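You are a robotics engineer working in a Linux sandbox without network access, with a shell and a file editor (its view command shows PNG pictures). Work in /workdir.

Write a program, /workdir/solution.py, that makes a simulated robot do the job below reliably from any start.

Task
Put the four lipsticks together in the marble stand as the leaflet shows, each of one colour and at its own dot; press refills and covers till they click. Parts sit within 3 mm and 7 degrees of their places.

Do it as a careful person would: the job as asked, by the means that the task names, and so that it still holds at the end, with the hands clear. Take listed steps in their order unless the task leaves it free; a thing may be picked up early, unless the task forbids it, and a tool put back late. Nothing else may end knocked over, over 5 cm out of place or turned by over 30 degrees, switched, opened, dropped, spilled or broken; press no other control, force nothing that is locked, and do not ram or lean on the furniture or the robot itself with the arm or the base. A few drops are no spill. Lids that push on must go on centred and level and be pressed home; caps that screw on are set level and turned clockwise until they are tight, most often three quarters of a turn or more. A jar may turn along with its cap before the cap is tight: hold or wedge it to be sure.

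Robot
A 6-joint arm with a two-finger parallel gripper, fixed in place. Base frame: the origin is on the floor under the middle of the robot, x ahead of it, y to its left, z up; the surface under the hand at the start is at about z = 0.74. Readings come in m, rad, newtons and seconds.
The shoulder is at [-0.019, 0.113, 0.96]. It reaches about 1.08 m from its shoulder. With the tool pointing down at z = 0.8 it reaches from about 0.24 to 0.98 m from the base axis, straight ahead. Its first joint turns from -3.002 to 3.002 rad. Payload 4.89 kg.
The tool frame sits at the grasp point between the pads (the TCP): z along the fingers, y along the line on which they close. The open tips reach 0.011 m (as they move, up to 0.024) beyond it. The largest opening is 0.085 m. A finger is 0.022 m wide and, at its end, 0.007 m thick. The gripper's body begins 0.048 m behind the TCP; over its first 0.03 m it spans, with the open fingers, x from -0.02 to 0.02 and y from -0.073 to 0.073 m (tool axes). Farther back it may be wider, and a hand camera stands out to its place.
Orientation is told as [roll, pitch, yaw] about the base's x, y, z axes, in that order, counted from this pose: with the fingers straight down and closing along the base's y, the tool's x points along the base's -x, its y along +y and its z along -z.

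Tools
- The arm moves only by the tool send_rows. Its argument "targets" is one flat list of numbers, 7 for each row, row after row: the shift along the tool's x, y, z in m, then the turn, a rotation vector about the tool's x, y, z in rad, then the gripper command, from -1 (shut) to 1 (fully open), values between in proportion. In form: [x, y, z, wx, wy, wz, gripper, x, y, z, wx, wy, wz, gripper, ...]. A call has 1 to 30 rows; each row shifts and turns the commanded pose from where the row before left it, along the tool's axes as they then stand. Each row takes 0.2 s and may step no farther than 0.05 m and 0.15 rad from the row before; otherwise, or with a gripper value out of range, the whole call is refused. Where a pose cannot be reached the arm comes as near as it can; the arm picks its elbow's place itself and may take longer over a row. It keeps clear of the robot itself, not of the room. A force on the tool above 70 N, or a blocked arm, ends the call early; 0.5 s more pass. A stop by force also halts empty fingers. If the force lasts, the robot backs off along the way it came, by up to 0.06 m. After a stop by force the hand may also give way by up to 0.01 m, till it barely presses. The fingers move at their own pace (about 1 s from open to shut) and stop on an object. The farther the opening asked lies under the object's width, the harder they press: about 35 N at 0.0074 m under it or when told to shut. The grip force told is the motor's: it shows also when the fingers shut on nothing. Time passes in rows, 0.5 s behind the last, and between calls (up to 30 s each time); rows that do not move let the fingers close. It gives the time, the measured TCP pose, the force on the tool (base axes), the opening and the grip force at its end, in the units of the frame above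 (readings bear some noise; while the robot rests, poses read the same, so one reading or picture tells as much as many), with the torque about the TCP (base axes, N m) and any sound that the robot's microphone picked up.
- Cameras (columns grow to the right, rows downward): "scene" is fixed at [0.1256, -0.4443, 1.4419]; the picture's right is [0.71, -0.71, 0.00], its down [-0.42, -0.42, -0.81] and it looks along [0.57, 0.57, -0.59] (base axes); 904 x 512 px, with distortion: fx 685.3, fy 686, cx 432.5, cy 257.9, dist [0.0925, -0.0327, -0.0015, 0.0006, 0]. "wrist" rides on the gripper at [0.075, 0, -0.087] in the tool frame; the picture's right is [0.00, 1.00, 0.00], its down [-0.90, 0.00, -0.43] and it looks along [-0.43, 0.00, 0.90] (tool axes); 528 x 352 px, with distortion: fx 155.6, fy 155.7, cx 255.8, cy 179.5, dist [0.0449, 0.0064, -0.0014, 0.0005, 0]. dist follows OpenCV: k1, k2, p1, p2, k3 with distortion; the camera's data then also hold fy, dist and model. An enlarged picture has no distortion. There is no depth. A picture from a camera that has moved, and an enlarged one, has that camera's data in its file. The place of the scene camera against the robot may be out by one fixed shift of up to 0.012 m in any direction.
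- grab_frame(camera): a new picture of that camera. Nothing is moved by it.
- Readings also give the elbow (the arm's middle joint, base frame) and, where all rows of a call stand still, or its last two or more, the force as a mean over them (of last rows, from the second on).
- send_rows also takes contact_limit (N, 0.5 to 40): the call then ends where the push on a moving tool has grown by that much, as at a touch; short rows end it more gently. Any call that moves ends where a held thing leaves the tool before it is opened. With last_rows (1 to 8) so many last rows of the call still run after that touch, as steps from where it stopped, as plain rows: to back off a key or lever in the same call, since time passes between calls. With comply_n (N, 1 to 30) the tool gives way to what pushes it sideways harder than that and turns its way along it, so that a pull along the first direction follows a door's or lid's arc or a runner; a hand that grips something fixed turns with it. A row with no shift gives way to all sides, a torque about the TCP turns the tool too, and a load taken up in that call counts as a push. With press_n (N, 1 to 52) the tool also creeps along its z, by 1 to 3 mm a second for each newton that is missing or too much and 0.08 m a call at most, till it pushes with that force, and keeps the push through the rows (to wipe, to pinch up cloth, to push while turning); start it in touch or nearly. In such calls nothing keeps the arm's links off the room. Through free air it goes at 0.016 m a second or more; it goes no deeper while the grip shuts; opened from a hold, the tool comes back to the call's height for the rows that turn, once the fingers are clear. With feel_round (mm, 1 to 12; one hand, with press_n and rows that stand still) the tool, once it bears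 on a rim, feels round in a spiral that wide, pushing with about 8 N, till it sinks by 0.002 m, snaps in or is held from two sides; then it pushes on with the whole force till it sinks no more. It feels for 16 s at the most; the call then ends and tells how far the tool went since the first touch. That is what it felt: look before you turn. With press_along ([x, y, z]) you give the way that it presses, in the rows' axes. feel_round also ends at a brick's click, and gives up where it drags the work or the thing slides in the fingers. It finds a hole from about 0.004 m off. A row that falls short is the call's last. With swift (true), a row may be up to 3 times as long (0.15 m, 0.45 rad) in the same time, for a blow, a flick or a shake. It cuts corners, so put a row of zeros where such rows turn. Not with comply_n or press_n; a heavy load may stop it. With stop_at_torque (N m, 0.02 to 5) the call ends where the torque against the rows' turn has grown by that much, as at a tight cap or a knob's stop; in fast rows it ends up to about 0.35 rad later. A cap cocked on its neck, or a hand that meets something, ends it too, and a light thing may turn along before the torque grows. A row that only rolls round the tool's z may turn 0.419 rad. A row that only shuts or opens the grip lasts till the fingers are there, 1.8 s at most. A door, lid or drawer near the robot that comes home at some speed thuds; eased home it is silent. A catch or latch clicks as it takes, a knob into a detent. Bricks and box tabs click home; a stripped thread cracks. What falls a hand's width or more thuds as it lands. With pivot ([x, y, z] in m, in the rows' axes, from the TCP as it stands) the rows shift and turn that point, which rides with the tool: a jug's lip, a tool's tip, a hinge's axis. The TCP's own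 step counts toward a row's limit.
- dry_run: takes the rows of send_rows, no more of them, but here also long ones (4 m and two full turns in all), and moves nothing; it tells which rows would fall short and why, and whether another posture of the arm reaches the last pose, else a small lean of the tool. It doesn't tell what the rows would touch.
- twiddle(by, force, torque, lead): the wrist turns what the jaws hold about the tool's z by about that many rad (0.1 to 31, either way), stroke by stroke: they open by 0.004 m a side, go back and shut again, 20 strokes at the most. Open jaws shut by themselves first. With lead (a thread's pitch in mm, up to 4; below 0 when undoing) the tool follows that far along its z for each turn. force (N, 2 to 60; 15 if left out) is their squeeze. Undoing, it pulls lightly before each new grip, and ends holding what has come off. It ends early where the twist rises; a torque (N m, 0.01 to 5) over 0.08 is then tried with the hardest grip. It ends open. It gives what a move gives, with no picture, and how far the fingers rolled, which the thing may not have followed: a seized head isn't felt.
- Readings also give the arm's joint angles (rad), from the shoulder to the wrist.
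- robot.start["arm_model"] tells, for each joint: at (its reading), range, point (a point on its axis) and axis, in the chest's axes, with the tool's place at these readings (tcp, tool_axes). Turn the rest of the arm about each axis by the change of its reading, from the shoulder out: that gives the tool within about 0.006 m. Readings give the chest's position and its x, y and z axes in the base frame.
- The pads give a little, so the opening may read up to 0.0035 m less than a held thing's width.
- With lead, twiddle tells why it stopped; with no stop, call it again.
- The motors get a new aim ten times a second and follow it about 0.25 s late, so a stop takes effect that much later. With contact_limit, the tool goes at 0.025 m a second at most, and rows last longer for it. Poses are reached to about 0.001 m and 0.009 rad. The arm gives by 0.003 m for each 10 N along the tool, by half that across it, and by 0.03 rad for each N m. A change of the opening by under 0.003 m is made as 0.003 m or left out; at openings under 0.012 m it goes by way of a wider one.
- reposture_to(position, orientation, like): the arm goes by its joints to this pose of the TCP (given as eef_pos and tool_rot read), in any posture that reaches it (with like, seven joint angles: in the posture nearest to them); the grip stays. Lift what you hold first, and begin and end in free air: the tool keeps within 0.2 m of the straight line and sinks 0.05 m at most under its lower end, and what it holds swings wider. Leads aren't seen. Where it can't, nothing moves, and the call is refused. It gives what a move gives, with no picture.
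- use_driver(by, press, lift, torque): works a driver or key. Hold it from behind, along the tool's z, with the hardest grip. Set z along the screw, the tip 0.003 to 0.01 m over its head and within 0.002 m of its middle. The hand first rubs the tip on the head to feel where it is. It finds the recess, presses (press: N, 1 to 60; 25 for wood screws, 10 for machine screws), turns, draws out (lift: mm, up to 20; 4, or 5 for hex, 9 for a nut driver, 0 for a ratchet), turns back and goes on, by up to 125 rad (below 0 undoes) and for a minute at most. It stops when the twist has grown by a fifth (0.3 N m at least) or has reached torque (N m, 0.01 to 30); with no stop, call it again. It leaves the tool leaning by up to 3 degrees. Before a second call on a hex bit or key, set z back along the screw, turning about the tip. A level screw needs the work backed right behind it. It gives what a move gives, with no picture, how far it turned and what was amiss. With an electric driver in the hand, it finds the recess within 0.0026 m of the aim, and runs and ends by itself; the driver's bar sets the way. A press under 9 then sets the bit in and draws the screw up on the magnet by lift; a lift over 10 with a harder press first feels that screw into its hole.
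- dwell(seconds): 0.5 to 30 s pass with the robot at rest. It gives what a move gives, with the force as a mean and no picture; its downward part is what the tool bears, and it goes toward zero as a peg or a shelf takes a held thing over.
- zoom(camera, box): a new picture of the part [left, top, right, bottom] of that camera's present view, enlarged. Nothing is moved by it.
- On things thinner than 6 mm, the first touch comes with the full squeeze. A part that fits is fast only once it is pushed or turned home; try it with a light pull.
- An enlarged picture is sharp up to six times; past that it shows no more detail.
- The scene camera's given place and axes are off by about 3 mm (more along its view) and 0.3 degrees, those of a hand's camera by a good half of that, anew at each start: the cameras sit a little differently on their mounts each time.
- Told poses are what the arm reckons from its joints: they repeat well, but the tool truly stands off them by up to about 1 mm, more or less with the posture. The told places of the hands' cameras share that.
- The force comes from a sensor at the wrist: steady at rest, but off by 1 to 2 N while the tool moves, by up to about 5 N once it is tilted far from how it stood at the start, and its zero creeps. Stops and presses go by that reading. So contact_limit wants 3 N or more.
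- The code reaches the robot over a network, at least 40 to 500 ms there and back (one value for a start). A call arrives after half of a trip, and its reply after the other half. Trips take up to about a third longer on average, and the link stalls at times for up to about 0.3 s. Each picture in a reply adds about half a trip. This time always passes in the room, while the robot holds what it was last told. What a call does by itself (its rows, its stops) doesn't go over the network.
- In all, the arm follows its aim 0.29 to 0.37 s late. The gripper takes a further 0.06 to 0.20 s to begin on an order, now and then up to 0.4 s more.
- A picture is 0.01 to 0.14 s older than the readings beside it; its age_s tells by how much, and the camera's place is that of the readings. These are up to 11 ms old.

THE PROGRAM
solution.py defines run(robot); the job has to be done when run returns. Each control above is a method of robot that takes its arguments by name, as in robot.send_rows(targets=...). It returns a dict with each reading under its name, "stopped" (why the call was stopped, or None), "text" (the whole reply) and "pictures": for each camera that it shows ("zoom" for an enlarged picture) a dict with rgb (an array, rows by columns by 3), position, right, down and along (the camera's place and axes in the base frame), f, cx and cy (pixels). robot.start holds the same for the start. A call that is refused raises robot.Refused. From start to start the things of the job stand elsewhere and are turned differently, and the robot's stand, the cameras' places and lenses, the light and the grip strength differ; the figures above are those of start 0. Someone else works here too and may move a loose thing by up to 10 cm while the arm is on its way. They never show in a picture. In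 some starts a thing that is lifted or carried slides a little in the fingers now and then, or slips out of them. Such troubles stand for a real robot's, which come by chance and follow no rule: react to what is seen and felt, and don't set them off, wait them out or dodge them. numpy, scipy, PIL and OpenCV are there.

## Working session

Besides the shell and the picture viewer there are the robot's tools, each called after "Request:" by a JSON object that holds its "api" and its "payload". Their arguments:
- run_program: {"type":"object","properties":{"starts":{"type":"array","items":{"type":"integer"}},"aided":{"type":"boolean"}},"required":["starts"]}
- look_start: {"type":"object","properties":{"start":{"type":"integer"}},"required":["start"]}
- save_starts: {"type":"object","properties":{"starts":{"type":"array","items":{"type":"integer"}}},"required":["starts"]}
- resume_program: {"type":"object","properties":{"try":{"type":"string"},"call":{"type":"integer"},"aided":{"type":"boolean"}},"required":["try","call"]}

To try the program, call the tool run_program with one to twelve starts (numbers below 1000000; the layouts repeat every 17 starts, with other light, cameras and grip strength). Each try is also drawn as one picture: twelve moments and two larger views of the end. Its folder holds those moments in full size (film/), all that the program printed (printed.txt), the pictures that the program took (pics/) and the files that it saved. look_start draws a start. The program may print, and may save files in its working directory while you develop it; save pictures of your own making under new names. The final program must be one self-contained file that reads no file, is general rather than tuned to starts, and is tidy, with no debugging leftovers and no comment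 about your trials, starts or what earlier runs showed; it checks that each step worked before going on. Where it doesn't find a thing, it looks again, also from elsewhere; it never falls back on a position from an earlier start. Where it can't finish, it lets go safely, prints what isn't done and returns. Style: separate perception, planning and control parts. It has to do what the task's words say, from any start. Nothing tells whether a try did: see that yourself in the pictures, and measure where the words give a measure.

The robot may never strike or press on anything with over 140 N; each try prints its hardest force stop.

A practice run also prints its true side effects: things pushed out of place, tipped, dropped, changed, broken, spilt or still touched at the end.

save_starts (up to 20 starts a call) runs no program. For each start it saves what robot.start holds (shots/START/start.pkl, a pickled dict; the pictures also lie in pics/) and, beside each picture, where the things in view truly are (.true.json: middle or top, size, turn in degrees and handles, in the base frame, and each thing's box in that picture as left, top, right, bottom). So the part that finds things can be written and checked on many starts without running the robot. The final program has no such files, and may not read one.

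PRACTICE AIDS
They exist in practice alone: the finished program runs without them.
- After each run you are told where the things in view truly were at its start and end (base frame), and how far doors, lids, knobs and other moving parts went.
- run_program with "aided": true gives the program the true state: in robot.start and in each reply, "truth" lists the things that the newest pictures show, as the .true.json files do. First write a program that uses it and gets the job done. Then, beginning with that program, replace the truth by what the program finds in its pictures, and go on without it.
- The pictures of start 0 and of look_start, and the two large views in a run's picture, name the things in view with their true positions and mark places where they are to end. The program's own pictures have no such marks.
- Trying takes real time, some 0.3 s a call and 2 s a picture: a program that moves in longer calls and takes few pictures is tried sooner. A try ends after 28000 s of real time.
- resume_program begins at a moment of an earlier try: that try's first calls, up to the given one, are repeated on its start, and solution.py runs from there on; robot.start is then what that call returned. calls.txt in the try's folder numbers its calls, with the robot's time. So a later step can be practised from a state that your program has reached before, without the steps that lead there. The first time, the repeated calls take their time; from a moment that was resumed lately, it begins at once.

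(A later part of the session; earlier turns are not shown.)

View /workdir/my/a.png

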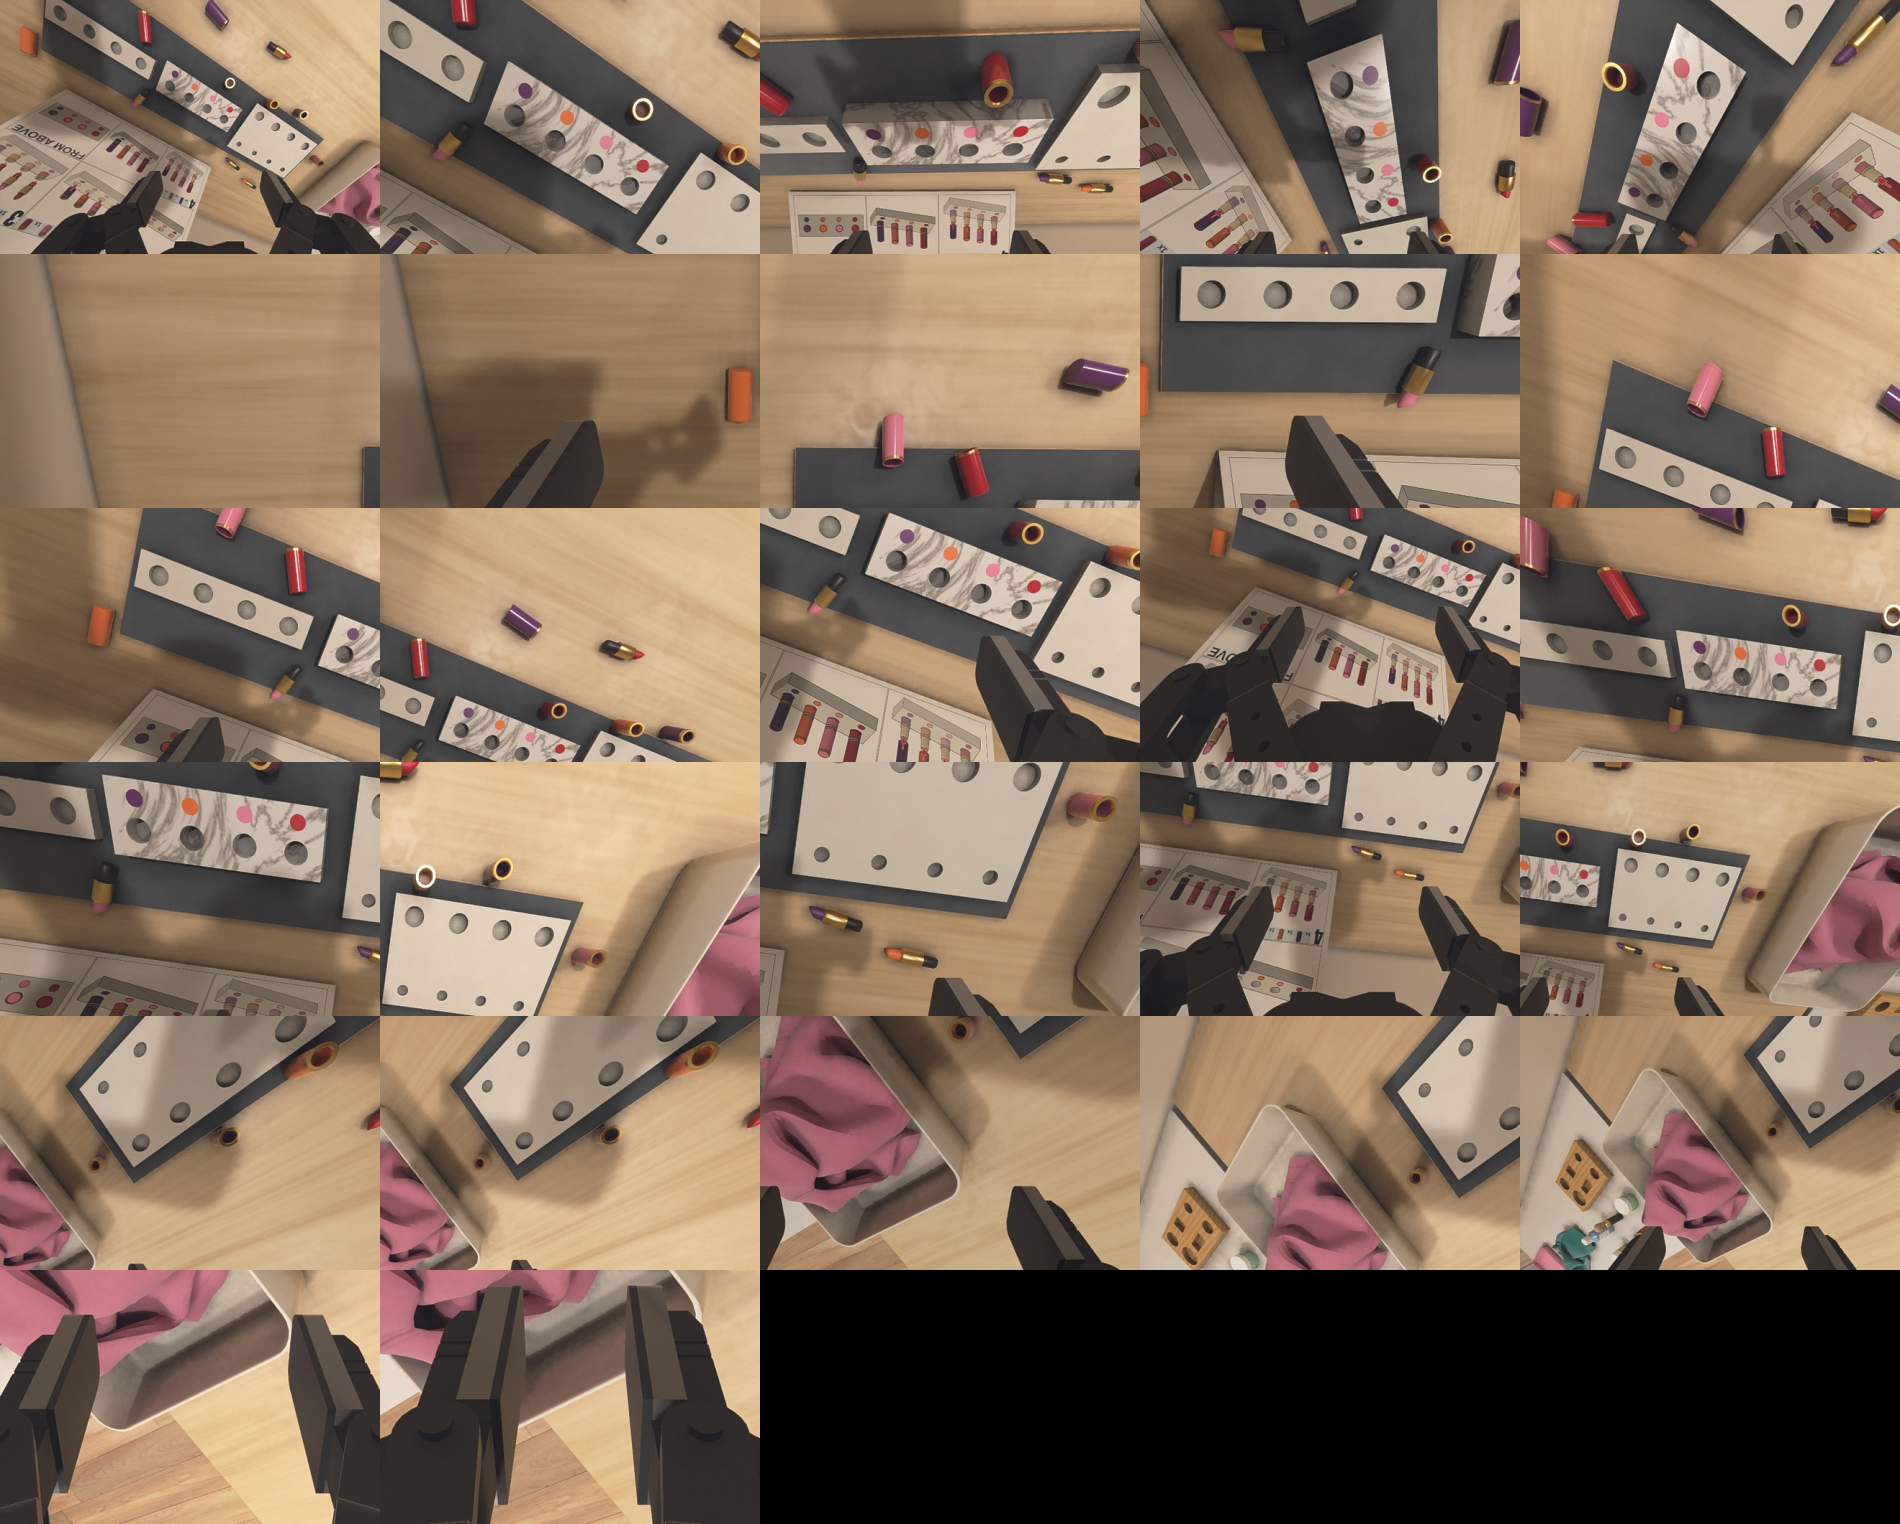

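```bash
cd /workdir && ls -la . src exp my runs && cat src/00_head.py src/10_models.py
```

```text
.:
total 84
drwxr-xr-x  9 agent agent  4096 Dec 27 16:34 .
drwxr-xr-x 22 root  root   4096 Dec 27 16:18 ..
-rw-r--r--  1 agent agent   611 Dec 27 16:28 dev.py
drwxr-xr-x  2 agent agent  4096 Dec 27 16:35 exp
drwxr-xr-x  2 agent agent  4096 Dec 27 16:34 my
drwxr-xr-x  2 agent agent  4096 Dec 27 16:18 pics
-rwxr-xr-x  1 agent agent    75 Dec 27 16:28 py
drwxr-xr-x  7 agent agent  4096 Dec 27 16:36 runs
-rw-r--r--  1 agent agent   628 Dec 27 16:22 sheet.py
drwxr-xr-x 19 agent agent  4096 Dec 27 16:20 shots
-rw-r--r--  1 agent agent 33961 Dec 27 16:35 solution.py
drwxr-xr-x  2 agent agent  4096 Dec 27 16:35 src
drwxr-xr-x  3 agent agent  4096 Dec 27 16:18 start0

exp:
total 28
drwxr-xr-x 2 agent agent 4096 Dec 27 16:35 .
drwxr-xr-x 9 agent agent 4096 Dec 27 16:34 ..
-rw-r--r-- 1 agent agent 4537 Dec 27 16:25 core0.py
-rw-r--r-- 1 agent agent 1173 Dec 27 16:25 e1.py
-rw-r--r-- 1 agent agent  909 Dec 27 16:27 e2.py
-rw-r--r-- 1 agent agent 2759 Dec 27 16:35 e3.py

my:
total 16584
drwxr-xr-x 2 agent agent    4096 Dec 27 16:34 .
drwxr-xr-x 9 agent agent    4096 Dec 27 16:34 ..
-rw-r--r-- 1 agent agent 3282801 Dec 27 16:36 a.png
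-rw-r--r-- 1 agent agent 2917457 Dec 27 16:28 b.png
-rw-r--r-- 1 agent agent     957 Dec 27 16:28 g.py
-rw-r--r-- 1 agent agent    4389 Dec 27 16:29 meas.py
-rw-r--r-- 1 agent agent    4030 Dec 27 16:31 meas2.py
-rw-r--r-- 1 agent agent 2590296 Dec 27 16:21 sheet0.png
-rw-r--r-- 1 agent agent 2679571 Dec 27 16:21 sheet1.png
-rw-r--r-- 1 agent agent 2695786 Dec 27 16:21 sheet2.png
-rw-r--r-- 1 agent agent 2769007 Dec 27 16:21 sheet3.png
-rw-r--r-- 1 agent agent     720 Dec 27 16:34 t_board.py

runs:
total 28
drwxr-xr-x 7 agent agent 4096 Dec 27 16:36 .
drwxr-xr-x 9 agent agent 4096 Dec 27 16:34 ..
drwxr-xr-x 4 agent agent 4096 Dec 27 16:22 002_start0
drwxr-xr-x 4 agent agent 4096 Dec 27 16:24 003_start0
drwxr-xr-x 4 agent agent 4096 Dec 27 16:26 004_start0
drwxr-xr-x 4 agent agent 4096 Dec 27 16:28 005_start2
drwxr-xr-x 4 agent agent 4096 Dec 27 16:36 006_start2

src:
total 48
drwxr-xr-x 2 agent agent  4096 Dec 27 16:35 .
drwxr-xr-x 9 agent agent  4096 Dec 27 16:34 ..
-rw-r--r-- 1 agent agent  4187 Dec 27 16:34 00_head.py
-rw-r--r-- 1 agent agent  6026 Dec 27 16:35 10_models.py
-rw-r--r-- 1 agent agent 10089 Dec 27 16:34 20_views.py
-rw-r--r-- 1 agent agent  7972 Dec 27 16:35 40_arm.py
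-rw-r--r-- 1 agent agent  2928 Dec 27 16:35 60_hand.py
"""Put four lipsticks together in the marble stand: cases, then refills, then covers.

Sections: geometry, models, perception, planning, control, task.
Lengths are in metres.  A pose is a 4 x 4 matrix in the base frame.  A part's own
frame has its origin at the end that goes down in the stand and its z pointing up.
"""
import itertools
from dataclasses import dataclass, field

import cv2
import numpy as np
from scipy.ndimage import gaussian_filter1d
from scipy.spatial.transform import Rotation

# ======================================================================== geometry

MM = 1e-3
DEG = np.pi / 180
X_AXIS, Y_AXIS, UP = np.eye(3)
TOOL_DOWN = np.diag([-1.0, 1.0, -1.0])


def norm(v):
    return np.linalg.norm(v, axis=-1)


def dot(a, b):
    return np.sum(a * b, axis=-1)


def unit(v):
    v = np.asarray(v, float)
    return v / np.maximum(norm(v), 1e-12)[..., None]


def turn(vector):
    """Rotation matrix of a rotation vector."""
    return Rotation.from_rotvec(vector).as_matrix()


def turn_vector(rotation):
    return Rotation.from_matrix(rotation).as_rotvec()


def angle_between(a, b):
    return np.arccos(np.clip(dot(unit(a), unit(b)), -1, 1))


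def turn_onto(a, b):
    """The smallest rotation that takes direction a to direction b."""
    axis = np.cross(a, b)
    if norm(axis) < 1e-9:
        axis = np.cross(a, [0.6, 0.48, 0.64])
    return turn(unit(axis) * angle_between(a, b))


def heading(angle):
    return np.stack([np.cos(angle), np.sin(angle), np.zeros_like(angle)], axis=-1)


def frame(rotation=np.eye(3), position=(0, 0, 0)):
    rotation, position = np.asarray(rotation), np.asarray(position)
    pose = np.zeros(np.broadcast_shapes(rotation.shape[:-2], position.shape[:-1]) + (4, 4))
    pose[..., :3, :3], pose[..., :3, 3], pose[..., 3, 3] = rotation, position, 1
    return pose


def invert(pose):
    back = np.swapaxes(pose[..., :3, :3], -1, -2)
    return frame(back, -(back @ pose[..., :3, 3:])[..., 0])


def apply(pose, points):
    return np.asarray(points) @ pose[:3, :3].T + pose[:3, 3]


def apply_each(poses, points):
    """Every pose applied to every point: (poses, points, 3)."""
    return points @ np.swapaxes(poses[:, :3, :3], 1, 2) + poses[:, None, :3, 3]


def shifted(pose, shift):
    return frame(pose[..., :3, :3], pose[..., :3, 3] + shift)


def twisted(pose, twist):
    """The pose after a small shift and turn along its own axes."""
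    return pose @ frame(turn(twist[3:]), twist[:3])


def grid(*axes):
    return np.array(list(itertools.product(*axes)), float)


class Box:
    """A box between two corners, given in the axes of a pose."""

    def __init__(self, pose, low, high):
        low, high = np.asarray(low, float), np.asarray(high, float)
        self.pose = pose @ frame(position=(low + high) / 2)
        self.half = (high - low) / 2

    def distance(self, points):
        out = np.abs((points - self.pose[:3, 3]) @ self.pose[:3, :3]) - self.half
        return norm(np.maximum(out, 0)) + np.minimum(out.max(axis=-1), 0)

    def corners(self):
        return apply(self.pose, grid(*[(-h, h) for h in self.half]))


class Cylinder:
    """A cylinder round the z axis of a pose."""

    def __init__(self, pose, low, high, radius):
        self.pose = pose @ frame(position=UP * (low + high) / 2)
        self.half, self.radius = (high - low) / 2, radius

    def distance(self, points):
        local = (points - self.pose[:3, 3]) @ self.pose[:3, :3]
        side, end = norm(local[..., :2]) - self.radius, np.abs(local[..., 2]) - self.half
        return np.hypot(np.maximum(side, 0), np.maximum(end, 0)) + np.minimum(np.maximum(side, end), 0)

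    def corners(self):
        rim = self.radius * heading(np.arange(0, 360, 15) * DEG)
        return apply(self.pose, np.vstack([rim - UP * self.half, rim + UP * self.half]))


def distance_to(solids, points):
    """Signed distance from each point to the nearest solid."""
    nearest = np.full(points.shape[:-1], 1.0)
    for solid in solids:
        np.minimum(nearest, solid.distance(points), out=nearest)
    return nearest


def solids_near(solids, point, reach):
    return [solid for solid in solids if solid.distance(point) < reach]


# ========================================================================== models
# Shapes only.  Where things are is measured in every run.

def circle_outline(centre, radius, count=32):
    """Points and tangents of a level circle."""
    angles = np.linspace(0, 2 * np.pi, count, endpoint=False)
    return centre + radius * heading(angles), heading(angles + np.pi / 2)


def line_outline(start, end, count=12):
    start, end = np.asarray(start, float), np.asarray(end, float)
    return np.linspace(start, end, count + 2)[1:-1], np.tile(unit(end - start), (count, 1))


def polygon_outline(corners, count=12):
    return joined(line_outline(a, b, count) for a, b in zip(corners, np.roll(corners, -1, axis=0)))


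def top_outline(block):
    (x0, y0, _), (x1, y1, z) = block
    return polygon_outline(np.array([(x0, y0, z), (x1, y0, z), (x1, y1, z), (x0, y1, z)]))


def joined(outlines):
    return tuple(np.vstack(column) for column in zip(*outlines))


# The board's frame: origin on the table under its middle, x towards the leaflet.
BOARD = np.array([(-90, -350, 0), (90, 350, 8)]) * MM
WIDE_TRAY = np.array([(-67, 123, 0), (67, 335, 19.8)]) * MM
NARROW_TRAY = np.array([(-22, -335, 0), (22, -123, 19.8)]) * MM
TRAY_HOLES = [(np.array([x, side * (148 + 54 * k), 19.8]) * MM, radius * MM)
              for x, side, radius in ((-45, 1, 11.5), (45, 1, 7.3), (0, -1, 11.5)) for k in range(4)]
TRAY_HOLE_FLOOR = 11 * MM
BOARD_OUTLINE = joined([top_outline(WIDE_TRAY), top_outline(NARROW_TRAY)]
                       + [circle_outline(*hole) for hole in TRAY_HOLES])
DESK = np.array([(-430, -655, -40), (360, 660, 0)]) * MM      # walls rise at its +x and -y edges
DESK_HEIGHT = 0.74

STAND = np.array([(-36, -97, 8), (30, 97, 34)]) * MM
STAND_HOLES = np.array([(6, y, 34) for y in (-72, -24, 24, 72)]) * MM
STAND_DOTS = np.array([(-21, y, 34) for y in (-72, -24, 24, 72)]) * MM
STAND_OUTLINE = joined([top_outline(STAND)] + [circle_outline(c, 11 * MM) for c in STAND_HOLES]
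                       + [circle_outline(c, 7.2 * MM) for c in STAND_DOTS])

# The arm: link lengths and joint ranges, from the shoulder out.
UPPER_ARM, FOREARM, WRIST_OFFSET, WRIST_LINK, HAND_LENGTH = 0.425, 0.392, 0.134, 0.100, 0.242
JOINT_LOW = np.array([-2.9, -1.5, 0.22, -0.9, 0.45, -2.93])
JOINT_HIGH = np.array([2.9, 1.9, 2.7, 4.5, 2.7, 2.93])
FULL_OPENING = 85 * MM
PAD_HALF_WIDTH, PAD_THICKNESS, PAD_LENGTH = 11 * MM, 7 * MM, 37.5 * MM


def tip_reach(opening):
    """How far the finger tips stand beyond the TCP; they swing forward as they close."""
    sideways = 37.5 * MM - (FULL_OPENING - opening) / 2
    return np.sqrt((57 * MM) ** 2 - sideways ** 2) - 32.5 * MM


def finger_blocks(opening):
    """Corner pairs, in the tool frame, of the boxes that make up both fingers."""
    inner, tip = opening / 2, tip_reach(opening)
    blocks = np.array([[(-11, 0, -37.5), (11, 7, 0)],
                       [(-7.5, 7, -40), (7.5, 14, -6.5)],
                       [(-14, 2, -50), (14, 15, -38)],
                       [(-14, 15, -60), (14, 34, -44)]]) * MM + (0, inner, tip)
    mirrored = blocks * (1, -1, 1)
    mirrored[:, :, 1] = mirrored[:, ::-1, 1]
    return np.vstack([blocks, mirrored])


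def hand_balls(opening):
    """Centres and radii, in the tool frame, of balls that cover the hand behind the fingers."""
    knuckle = np.array([0, opening / 2 + 26 * MM, tip_reach(opening) - 52 * MM])
    elbow = np.array([0, 60 * MM + opening / 15, -70 * MM - opening / 6])
    links = np.linspace(knuckle, elbow, 5)[1:]
    balls = [(*centre * (1, side, 1), 15 * MM) for centre in links for side in (1, -1)]
    palm = [(0, y, z, 21) for y in (-24, 0, 24) for z in (-52, -72, -90)]
    barrel = [(x, y, z, 22) for x, y in ((20, 0), (-20, 0), (0, 20), (0, -20)) for z in (-118, -140)]
    flange = [(0, 0, z, 42) for z in (-165, -200, -240, -265)]
    camera = [(x, y, z, 14) for x, z in ((74, -99), (86, -94), (88, -108), (58, -112)) for y in (-7, 7)]
    side_box = [(-45, y, z, 14) for y in (-8, 8) for z in (-93, -112)]
    balls = np.vstack([balls, np.array(palm + barrel + flange + camera + side_box) * MM])
    return balls[:, :3], balls[:, 3]


def surface_points(low, high, step):
    """Points spread over the faces of a box."""
    counts = np.maximum(np.ceil((high - low) / step).astype(int) + 1, 2)
    points = grid(*[np.linspace(a, b, n) for a, b, n in zip(low, high, counts)])
    return points[(np.isclose(points, low) | np.isclose(points, high)).any(axis=1)]


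# The leaflet leans back from the middle of its lower edge; the basket stands round its middle.
LEAFLET_LEAN, LEAFLET_SHEET = 28 * DEG, np.array([(0, -210, 0), (4, 210, 300)]) * MM
LEAFLET_PLACE = np.array([157, 0, 0]) * MM
BASKET = np.array([(-160, -105, 0), (160, 105, 85)]) * MM
BASKET_LOAD = np.array([(-140, -75, 0), (140, 105, 140)]) * MM
BASKET_PLACE = np.array([0, 550, 0]) * MM


@dataclass
class Room:
    """What is known of the work place."""
    board: np.ndarray
    stand: np.ndarray
    leaflet: np.ndarray
    basket: np.ndarray
    parts: dict = field(default_factory=dict)

    @classmethod
    def around(cls, board):
        return cls(board, board.copy(), board @ frame(position=LEAFLET_PLACE), board @ frame(position=BASKET_PLACE))

    def furniture(self):
        (x0, y0, _), (x1, y1, _) = DESK
        sheet = self.leaflet @ frame(turn(Y_AXIS * LEAFLET_LEAN))
        return [Box(self.board, (x0, y0, -0.5), (x1, y1 + 1, 0)),
                Box(self.board, (x1, y0, 0), (x1 + 1, y1 + 1, 2)), Box(self.board, (x0 - 1, y0 - 1, 0), (x1, y0, 2)),
                Box(self.board, *BOARD), Box(self.board, *WIDE_TRAY), Box(self.board, *NARROW_TRAY),
                Box(self.stand, *STAND), Box(sheet, LEAFLET_SHEET[0], LEAFLET_SHEET[1] + X_AXIS * 0.1),
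                Box(self.basket, *BASKET), Box(self.basket, *BASKET_LOAD)]

    def solids(self, without=()):
        return self.furniture() + [solid for key, part in self.parts.items() if key not in without
                                   for solid in part.solids()]
```

```bash
cd /workdir && cat src/20_views.py
```

```text
# ====================================================================== perception

def camera_pose(picture):
    axes = np.column_stack([picture["right"], picture["down"], picture["along"]])
    return frame(Rotation.from_matrix(axes).as_matrix(), picture["position"])


class View:
    """One picture, with the camera pose that it was taken from."""

    def __init__(self, picture, mount=np.eye(4), tool=None, opening=FULL_OPENING):
        self.rgb = np.asarray(picture["rgb"], np.float32)
        self.told = camera_pose(picture)
        self.pose = self.told @ mount
        self.focal = picture["f"]
        self.centre = np.array([picture["cx"], picture["cy"]]) - 0.5
        self.radial = picture.get("dist", (0, 0))[:2]
        self.size = np.array(self.rgb.shape[1::-1])
        self.tool = tool
        self.free = np.ones(self.rgb.shape[:2], np.float32)
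        if tool is not None:
            for low, high in finger_blocks(opening):
                self.hide(Box(tool, low - MM, high + MM).corners())
            self.hide(Box(tool, np.array([-20, -75, -100]) * MM, np.array([20, 75, -38]) * MM).corners())

    def project(self, points):
        """Pixels of the points; those behind the camera land far outside."""
        local = (points - self.pose[:3, 3]) @ self.pose[:3, :3]
        flat = local[..., :2] / np.maximum(local[..., 2:], 1e-3)
        if self.radial[0]:
            spread = np.minimum(dot(flat, flat), 4)[..., None]
            flat = flat * (1 + self.radial[0] * spread + self.radial[1] * spread ** 2 * (spread < 2))
        return np.clip(self.focal * flat + self.centre, -1e4, 1e4)

    def hide(self, corners):
        """Mark the outline of a near thing as blocking the view."""
        hull = cv2.convexHull(self.project(corners).astype(np.int32))
        cv2.fillConvexPoly(self.free, hull, 0)

    def sample(self, image, pixels, method=cv2.INTER_LINEAR):
        """Values of an image at the pixels (rows, columns, 2); zero outside it."""
        return cv2.remap(image, pixels.astype(np.float32), None, method)

    def sees(self, points):
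        pixels = self.project(points).reshape(-1, 1, 2)
        inside = np.all((pixels > 4) & (pixels < self.size - 5), axis=-1)
        return (inside & (self.sample(self.free, pixels) > 0.99)).reshape(points.shape[:-1])

    def find_edges(self, points, tangents, reach):
        """Look across each outline point for the picture's edge, at most `reach` away.

        Returns the direction across the outline, how far along it the edge lies,
        and a weight that is zero where there is no edge.
        """
        rays = points - self.pose[:3, 3]
        across = unit(np.cross(rays, tangents))
        pixels = self.project(points)
        along = unit(self.project(points + 0.1 * MM * tangents) - pixels)
        normal = along[:, ::-1] * (1, -1)
        scale = dot(self.project(points + 0.1 * MM * across) - pixels, normal) / (0.1 * MM)
        normal, scale = normal * np.sign(scale)[:, None], np.maximum(np.abs(scale), 1)
        span = np.clip(reach * scale, 1.5, 40)[:, None]
        steps = np.arange(-np.ceil(span.max()) - 3, np.ceil(span.max()) + 3.1, 0.5)
        lines = pixels[:, None] + steps[:, None] * normal[:, None]
        profile = sum(self.sample(self.rgb, lines + side * along[:, None], cv2.INTER_CUBIC)
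                      for side in (-1.5, 0, 1.5)) / 3
        slope = norm(gaussian_filter1d(profile, 1.4, axis=1, order=1))
        peak = (slope >= np.roll(slope, 1, axis=1)) & (slope > np.roll(slope, -1, axis=1))
        merit = slope * peak * (np.abs(steps) <= span) * np.exp(-(steps / span) ** 2)
        best, row = np.clip(merit.argmax(axis=1), 1, len(steps) - 2), np.arange(len(points))
        before, top, after = (slope[row, best + k] for k in (-1, 0, 1))
        found = steps[best] + np.clip(0.25 * (before - after) / np.minimum(before - 2 * top + after, -1e-6), -0.5, 0.5)
        weight = np.clip((top - 1.5) / 5, 0, 1) * (merit.max(axis=1) > 0)
        return across, found / scale, weight, 1 / scale


def edge_equations(view, pose, outline, reach, blockers=()):
    """Linear equations for a twist of a body (6) and of the camera's mount (6)."""
    points, tangents = apply(pose, outline[0]), outline[1] @ pose[:3, :3].T
    keep = view.sees(points)
    if len(blockers):
        sight = unit(view.pose[:3, 3] - points)[:, None] * (np.arange(1.5, 70, 3) * MM)[:, None]
        keep &= distance_to(blockers, points[:, None] + sight).min(axis=1) > -0.3 * MM
    if not keep.any():
        return np.zeros((0, 12)), np.zeros(0), np.zeros(0), np.zeros(0)
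    points = points[keep]
    across, miss, weight, pixel = view.find_edges(points, tangents[keep], reach)

    def lever(origin):
        axes = origin[:3, :3]
        return np.hstack([across @ axes, np.cross(points - origin[:3, 3], across) @ axes])

    return np.hstack([lever(pose), -lever(view.pose)]), miss, weight, pixel


def solve_edges(equations, reach, spread, drift):
    """Robust least squares with a prior; returns the step and the share of edges that fit."""
    rows, miss, weight, pixel = (np.concatenate(column) for column in zip(*equations))
    noise, prior = 0.1 * MM + 0.5 * pixel, 1 / np.square(spread)
    step = np.zeros(len(spread))
    rows = rows[:, :len(spread)]
    for softness in (1, 0.5, 0.3, 0.2, 0.2):
        trust = weight / noise ** 2 / (1 + ((miss - rows @ step) / np.maximum(softness * reach, noise / 2)) ** 2)
        step = np.linalg.solve(rows.T @ (rows * trust[:, None]) + np.diag(prior),
                               rows.T @ (trust * miss) - prior * drift)
    fitting = (np.abs(miss - rows @ step) < 0.15 * MM + pixel) & (weight > 0.2)
    return step, fitting.sum() / max(len(miss), 20)


def fit_outline(views, pose, outline_for, reaches, spread, blockers=()):
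    """Move a body until its outline lies on the pictures' edges; returns the pose and the fit's share."""
    drift, share = np.zeros(6), 0.0
    for reach in np.array(reaches) * MM:
        equations = [edge_equations(view, pose, outline_for(apply(invert(pose), view.pose[:3, 3])), reach, blockers)
                     for view in views]
        step, share = solve_edges(equations, reach, spread, drift)
        pose, drift = twisted(pose, step), drift + step
    return pose, share


def table_spread(shift, yaw, lift=0.01 * MM, lean=1e-5):
    """Prior for a thing that rests on a level top."""
    return np.array([shift, shift, lift, lean, lean, yaw])


def calibrate(views, board, stand):
    """Fit the board, the stand and the error of the hand camera's mount together."""
    mount, drift = np.eye(4), np.zeros(18)
    spread = np.concatenate([table_spread(0.02, 0.05, 0.01, 3e-4), [3 * MM] * 3 + [0.006] * 3,
                             table_spread(0.02, 0.05)])
    share = 0.0
    for reach in np.array([8, 6, 4, 3, 2, 1.5, 1, 1]) * MM:
        equations = []
        for view in views:
            rows, *rest = edge_equations(view, board, BOARD_OUTLINE, reach)
            equations.append((np.hstack([rows, 0 * rows[:, :6]]), *rest))
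            rows, *rest = edge_equations(view, stand, STAND_OUTLINE, reach)
            shared = rows[:, :6] * (0, 0, 1, 0, 0, 0)
            equations.append((np.hstack([shared, rows[:, 6:], rows[:, :6]]), *rest))
        step, share = solve_edges(equations, reach, spread, drift)
        drift += step
        board, mount, stand = twisted(board, step[:6]), twisted(mount, step[6:12]), twisted(stand, step[12:])
        stand[2, 3] = board[2, 3]
        for view in views:
            view.pose = view.told @ mount
    return board, stand, mount, share


def top_down(view, pose, xs, ys):
    """The picture redrawn on the x-y plane of a pose, with a mask of what it covers."""
    points = apply(pose, grid(xs, ys, [0])).reshape(len(xs), len(ys), 3)
    pixels = view.project(points)
    return view.sample(view.rgb, pixels), view.sample(view.free, pixels) > 0.99


def match_pattern(view, around, blocks, half_size, search, angles, cell):
    """Find a level pattern of (block, brightness, woodiness) near a pose; returns the pose and the match."""
    def cells(half):
        return np.arange(-round(half / cell), round(half / cell) + 1) * cell

    xs, ys = np.meshgrid(cells(half_size[0]), cells(half_size[1]), indexing="ij")
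    pattern = np.zeros((2,) + xs.shape, np.float32)
    for (low, high), *look in blocks:
        pattern[:, (xs >= low[0]) & (xs <= high[0]) & (ys >= low[1]) & (ys <= high[1])] = np.array(look)[:, None]
    best = (around, -1.0)
    for angle in angles:
        pose = twisted(around, [0, 0, 0, 0, 0, angle])
        xs, ys = cells(half_size[0] + search), cells(half_size[1] + search)
        rgb, covered = top_down(view, shifted(pose, UP * 18 * MM), xs, ys)
        if covered.sum() < 100:
            continue
        looks = np.log(rgb.mean(axis=2) + 10), np.clip(np.log((rgb[..., 0] + 10) / (rgb[..., 2] + 10)), -0.3, 1)
        match = sum(cv2.matchTemplate(np.where(covered, look, look[covered].mean()) + 1e-3 * np.float32(xs)[:, None],
                                      wanted, cv2.TM_CCOEFF_NORMED) for look, wanted in zip(looks, pattern)) / 2
        _, score, _, (column, row) = cv2.minMaxLoc(match)
        if score > best[1]:
            offset = (np.array([row, column]) - (np.array(match.shape) - 1) / 2) * cell
            best = (twisted(pose, [*offset, 0, 0, 0, 0]), score)
    return best


def find_board(view, around, search, angles, cell):
    """The dark board with its white trays, on the wooden desk."""
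    blocks = [(DESK, 0.8, 1), (BOARD, 0, 0), (WIDE_TRAY, 1, 0.4), (NARROW_TRAY, 1, 0.4), (STAND, 0.8, 0.4)]
    return match_pattern(view, around, blocks, (0.13, 0.39), search, angles, cell)


def find_stand(view, around, search, angles):
    """The bright stand with its dark holes, on the dark board."""
    holes = [((centre - 9 * MM, centre + 9 * MM), 0.4, 0.4) for centre in STAND_HOLES]
    blocks = [(BOARD, 0, 0), (STAND, 0.8, 0.4)] + holes
    return match_pattern(view, shifted(around, UP * 16 * MM), blocks, (0.05, 0.11), search, angles, 2 * MM)
```

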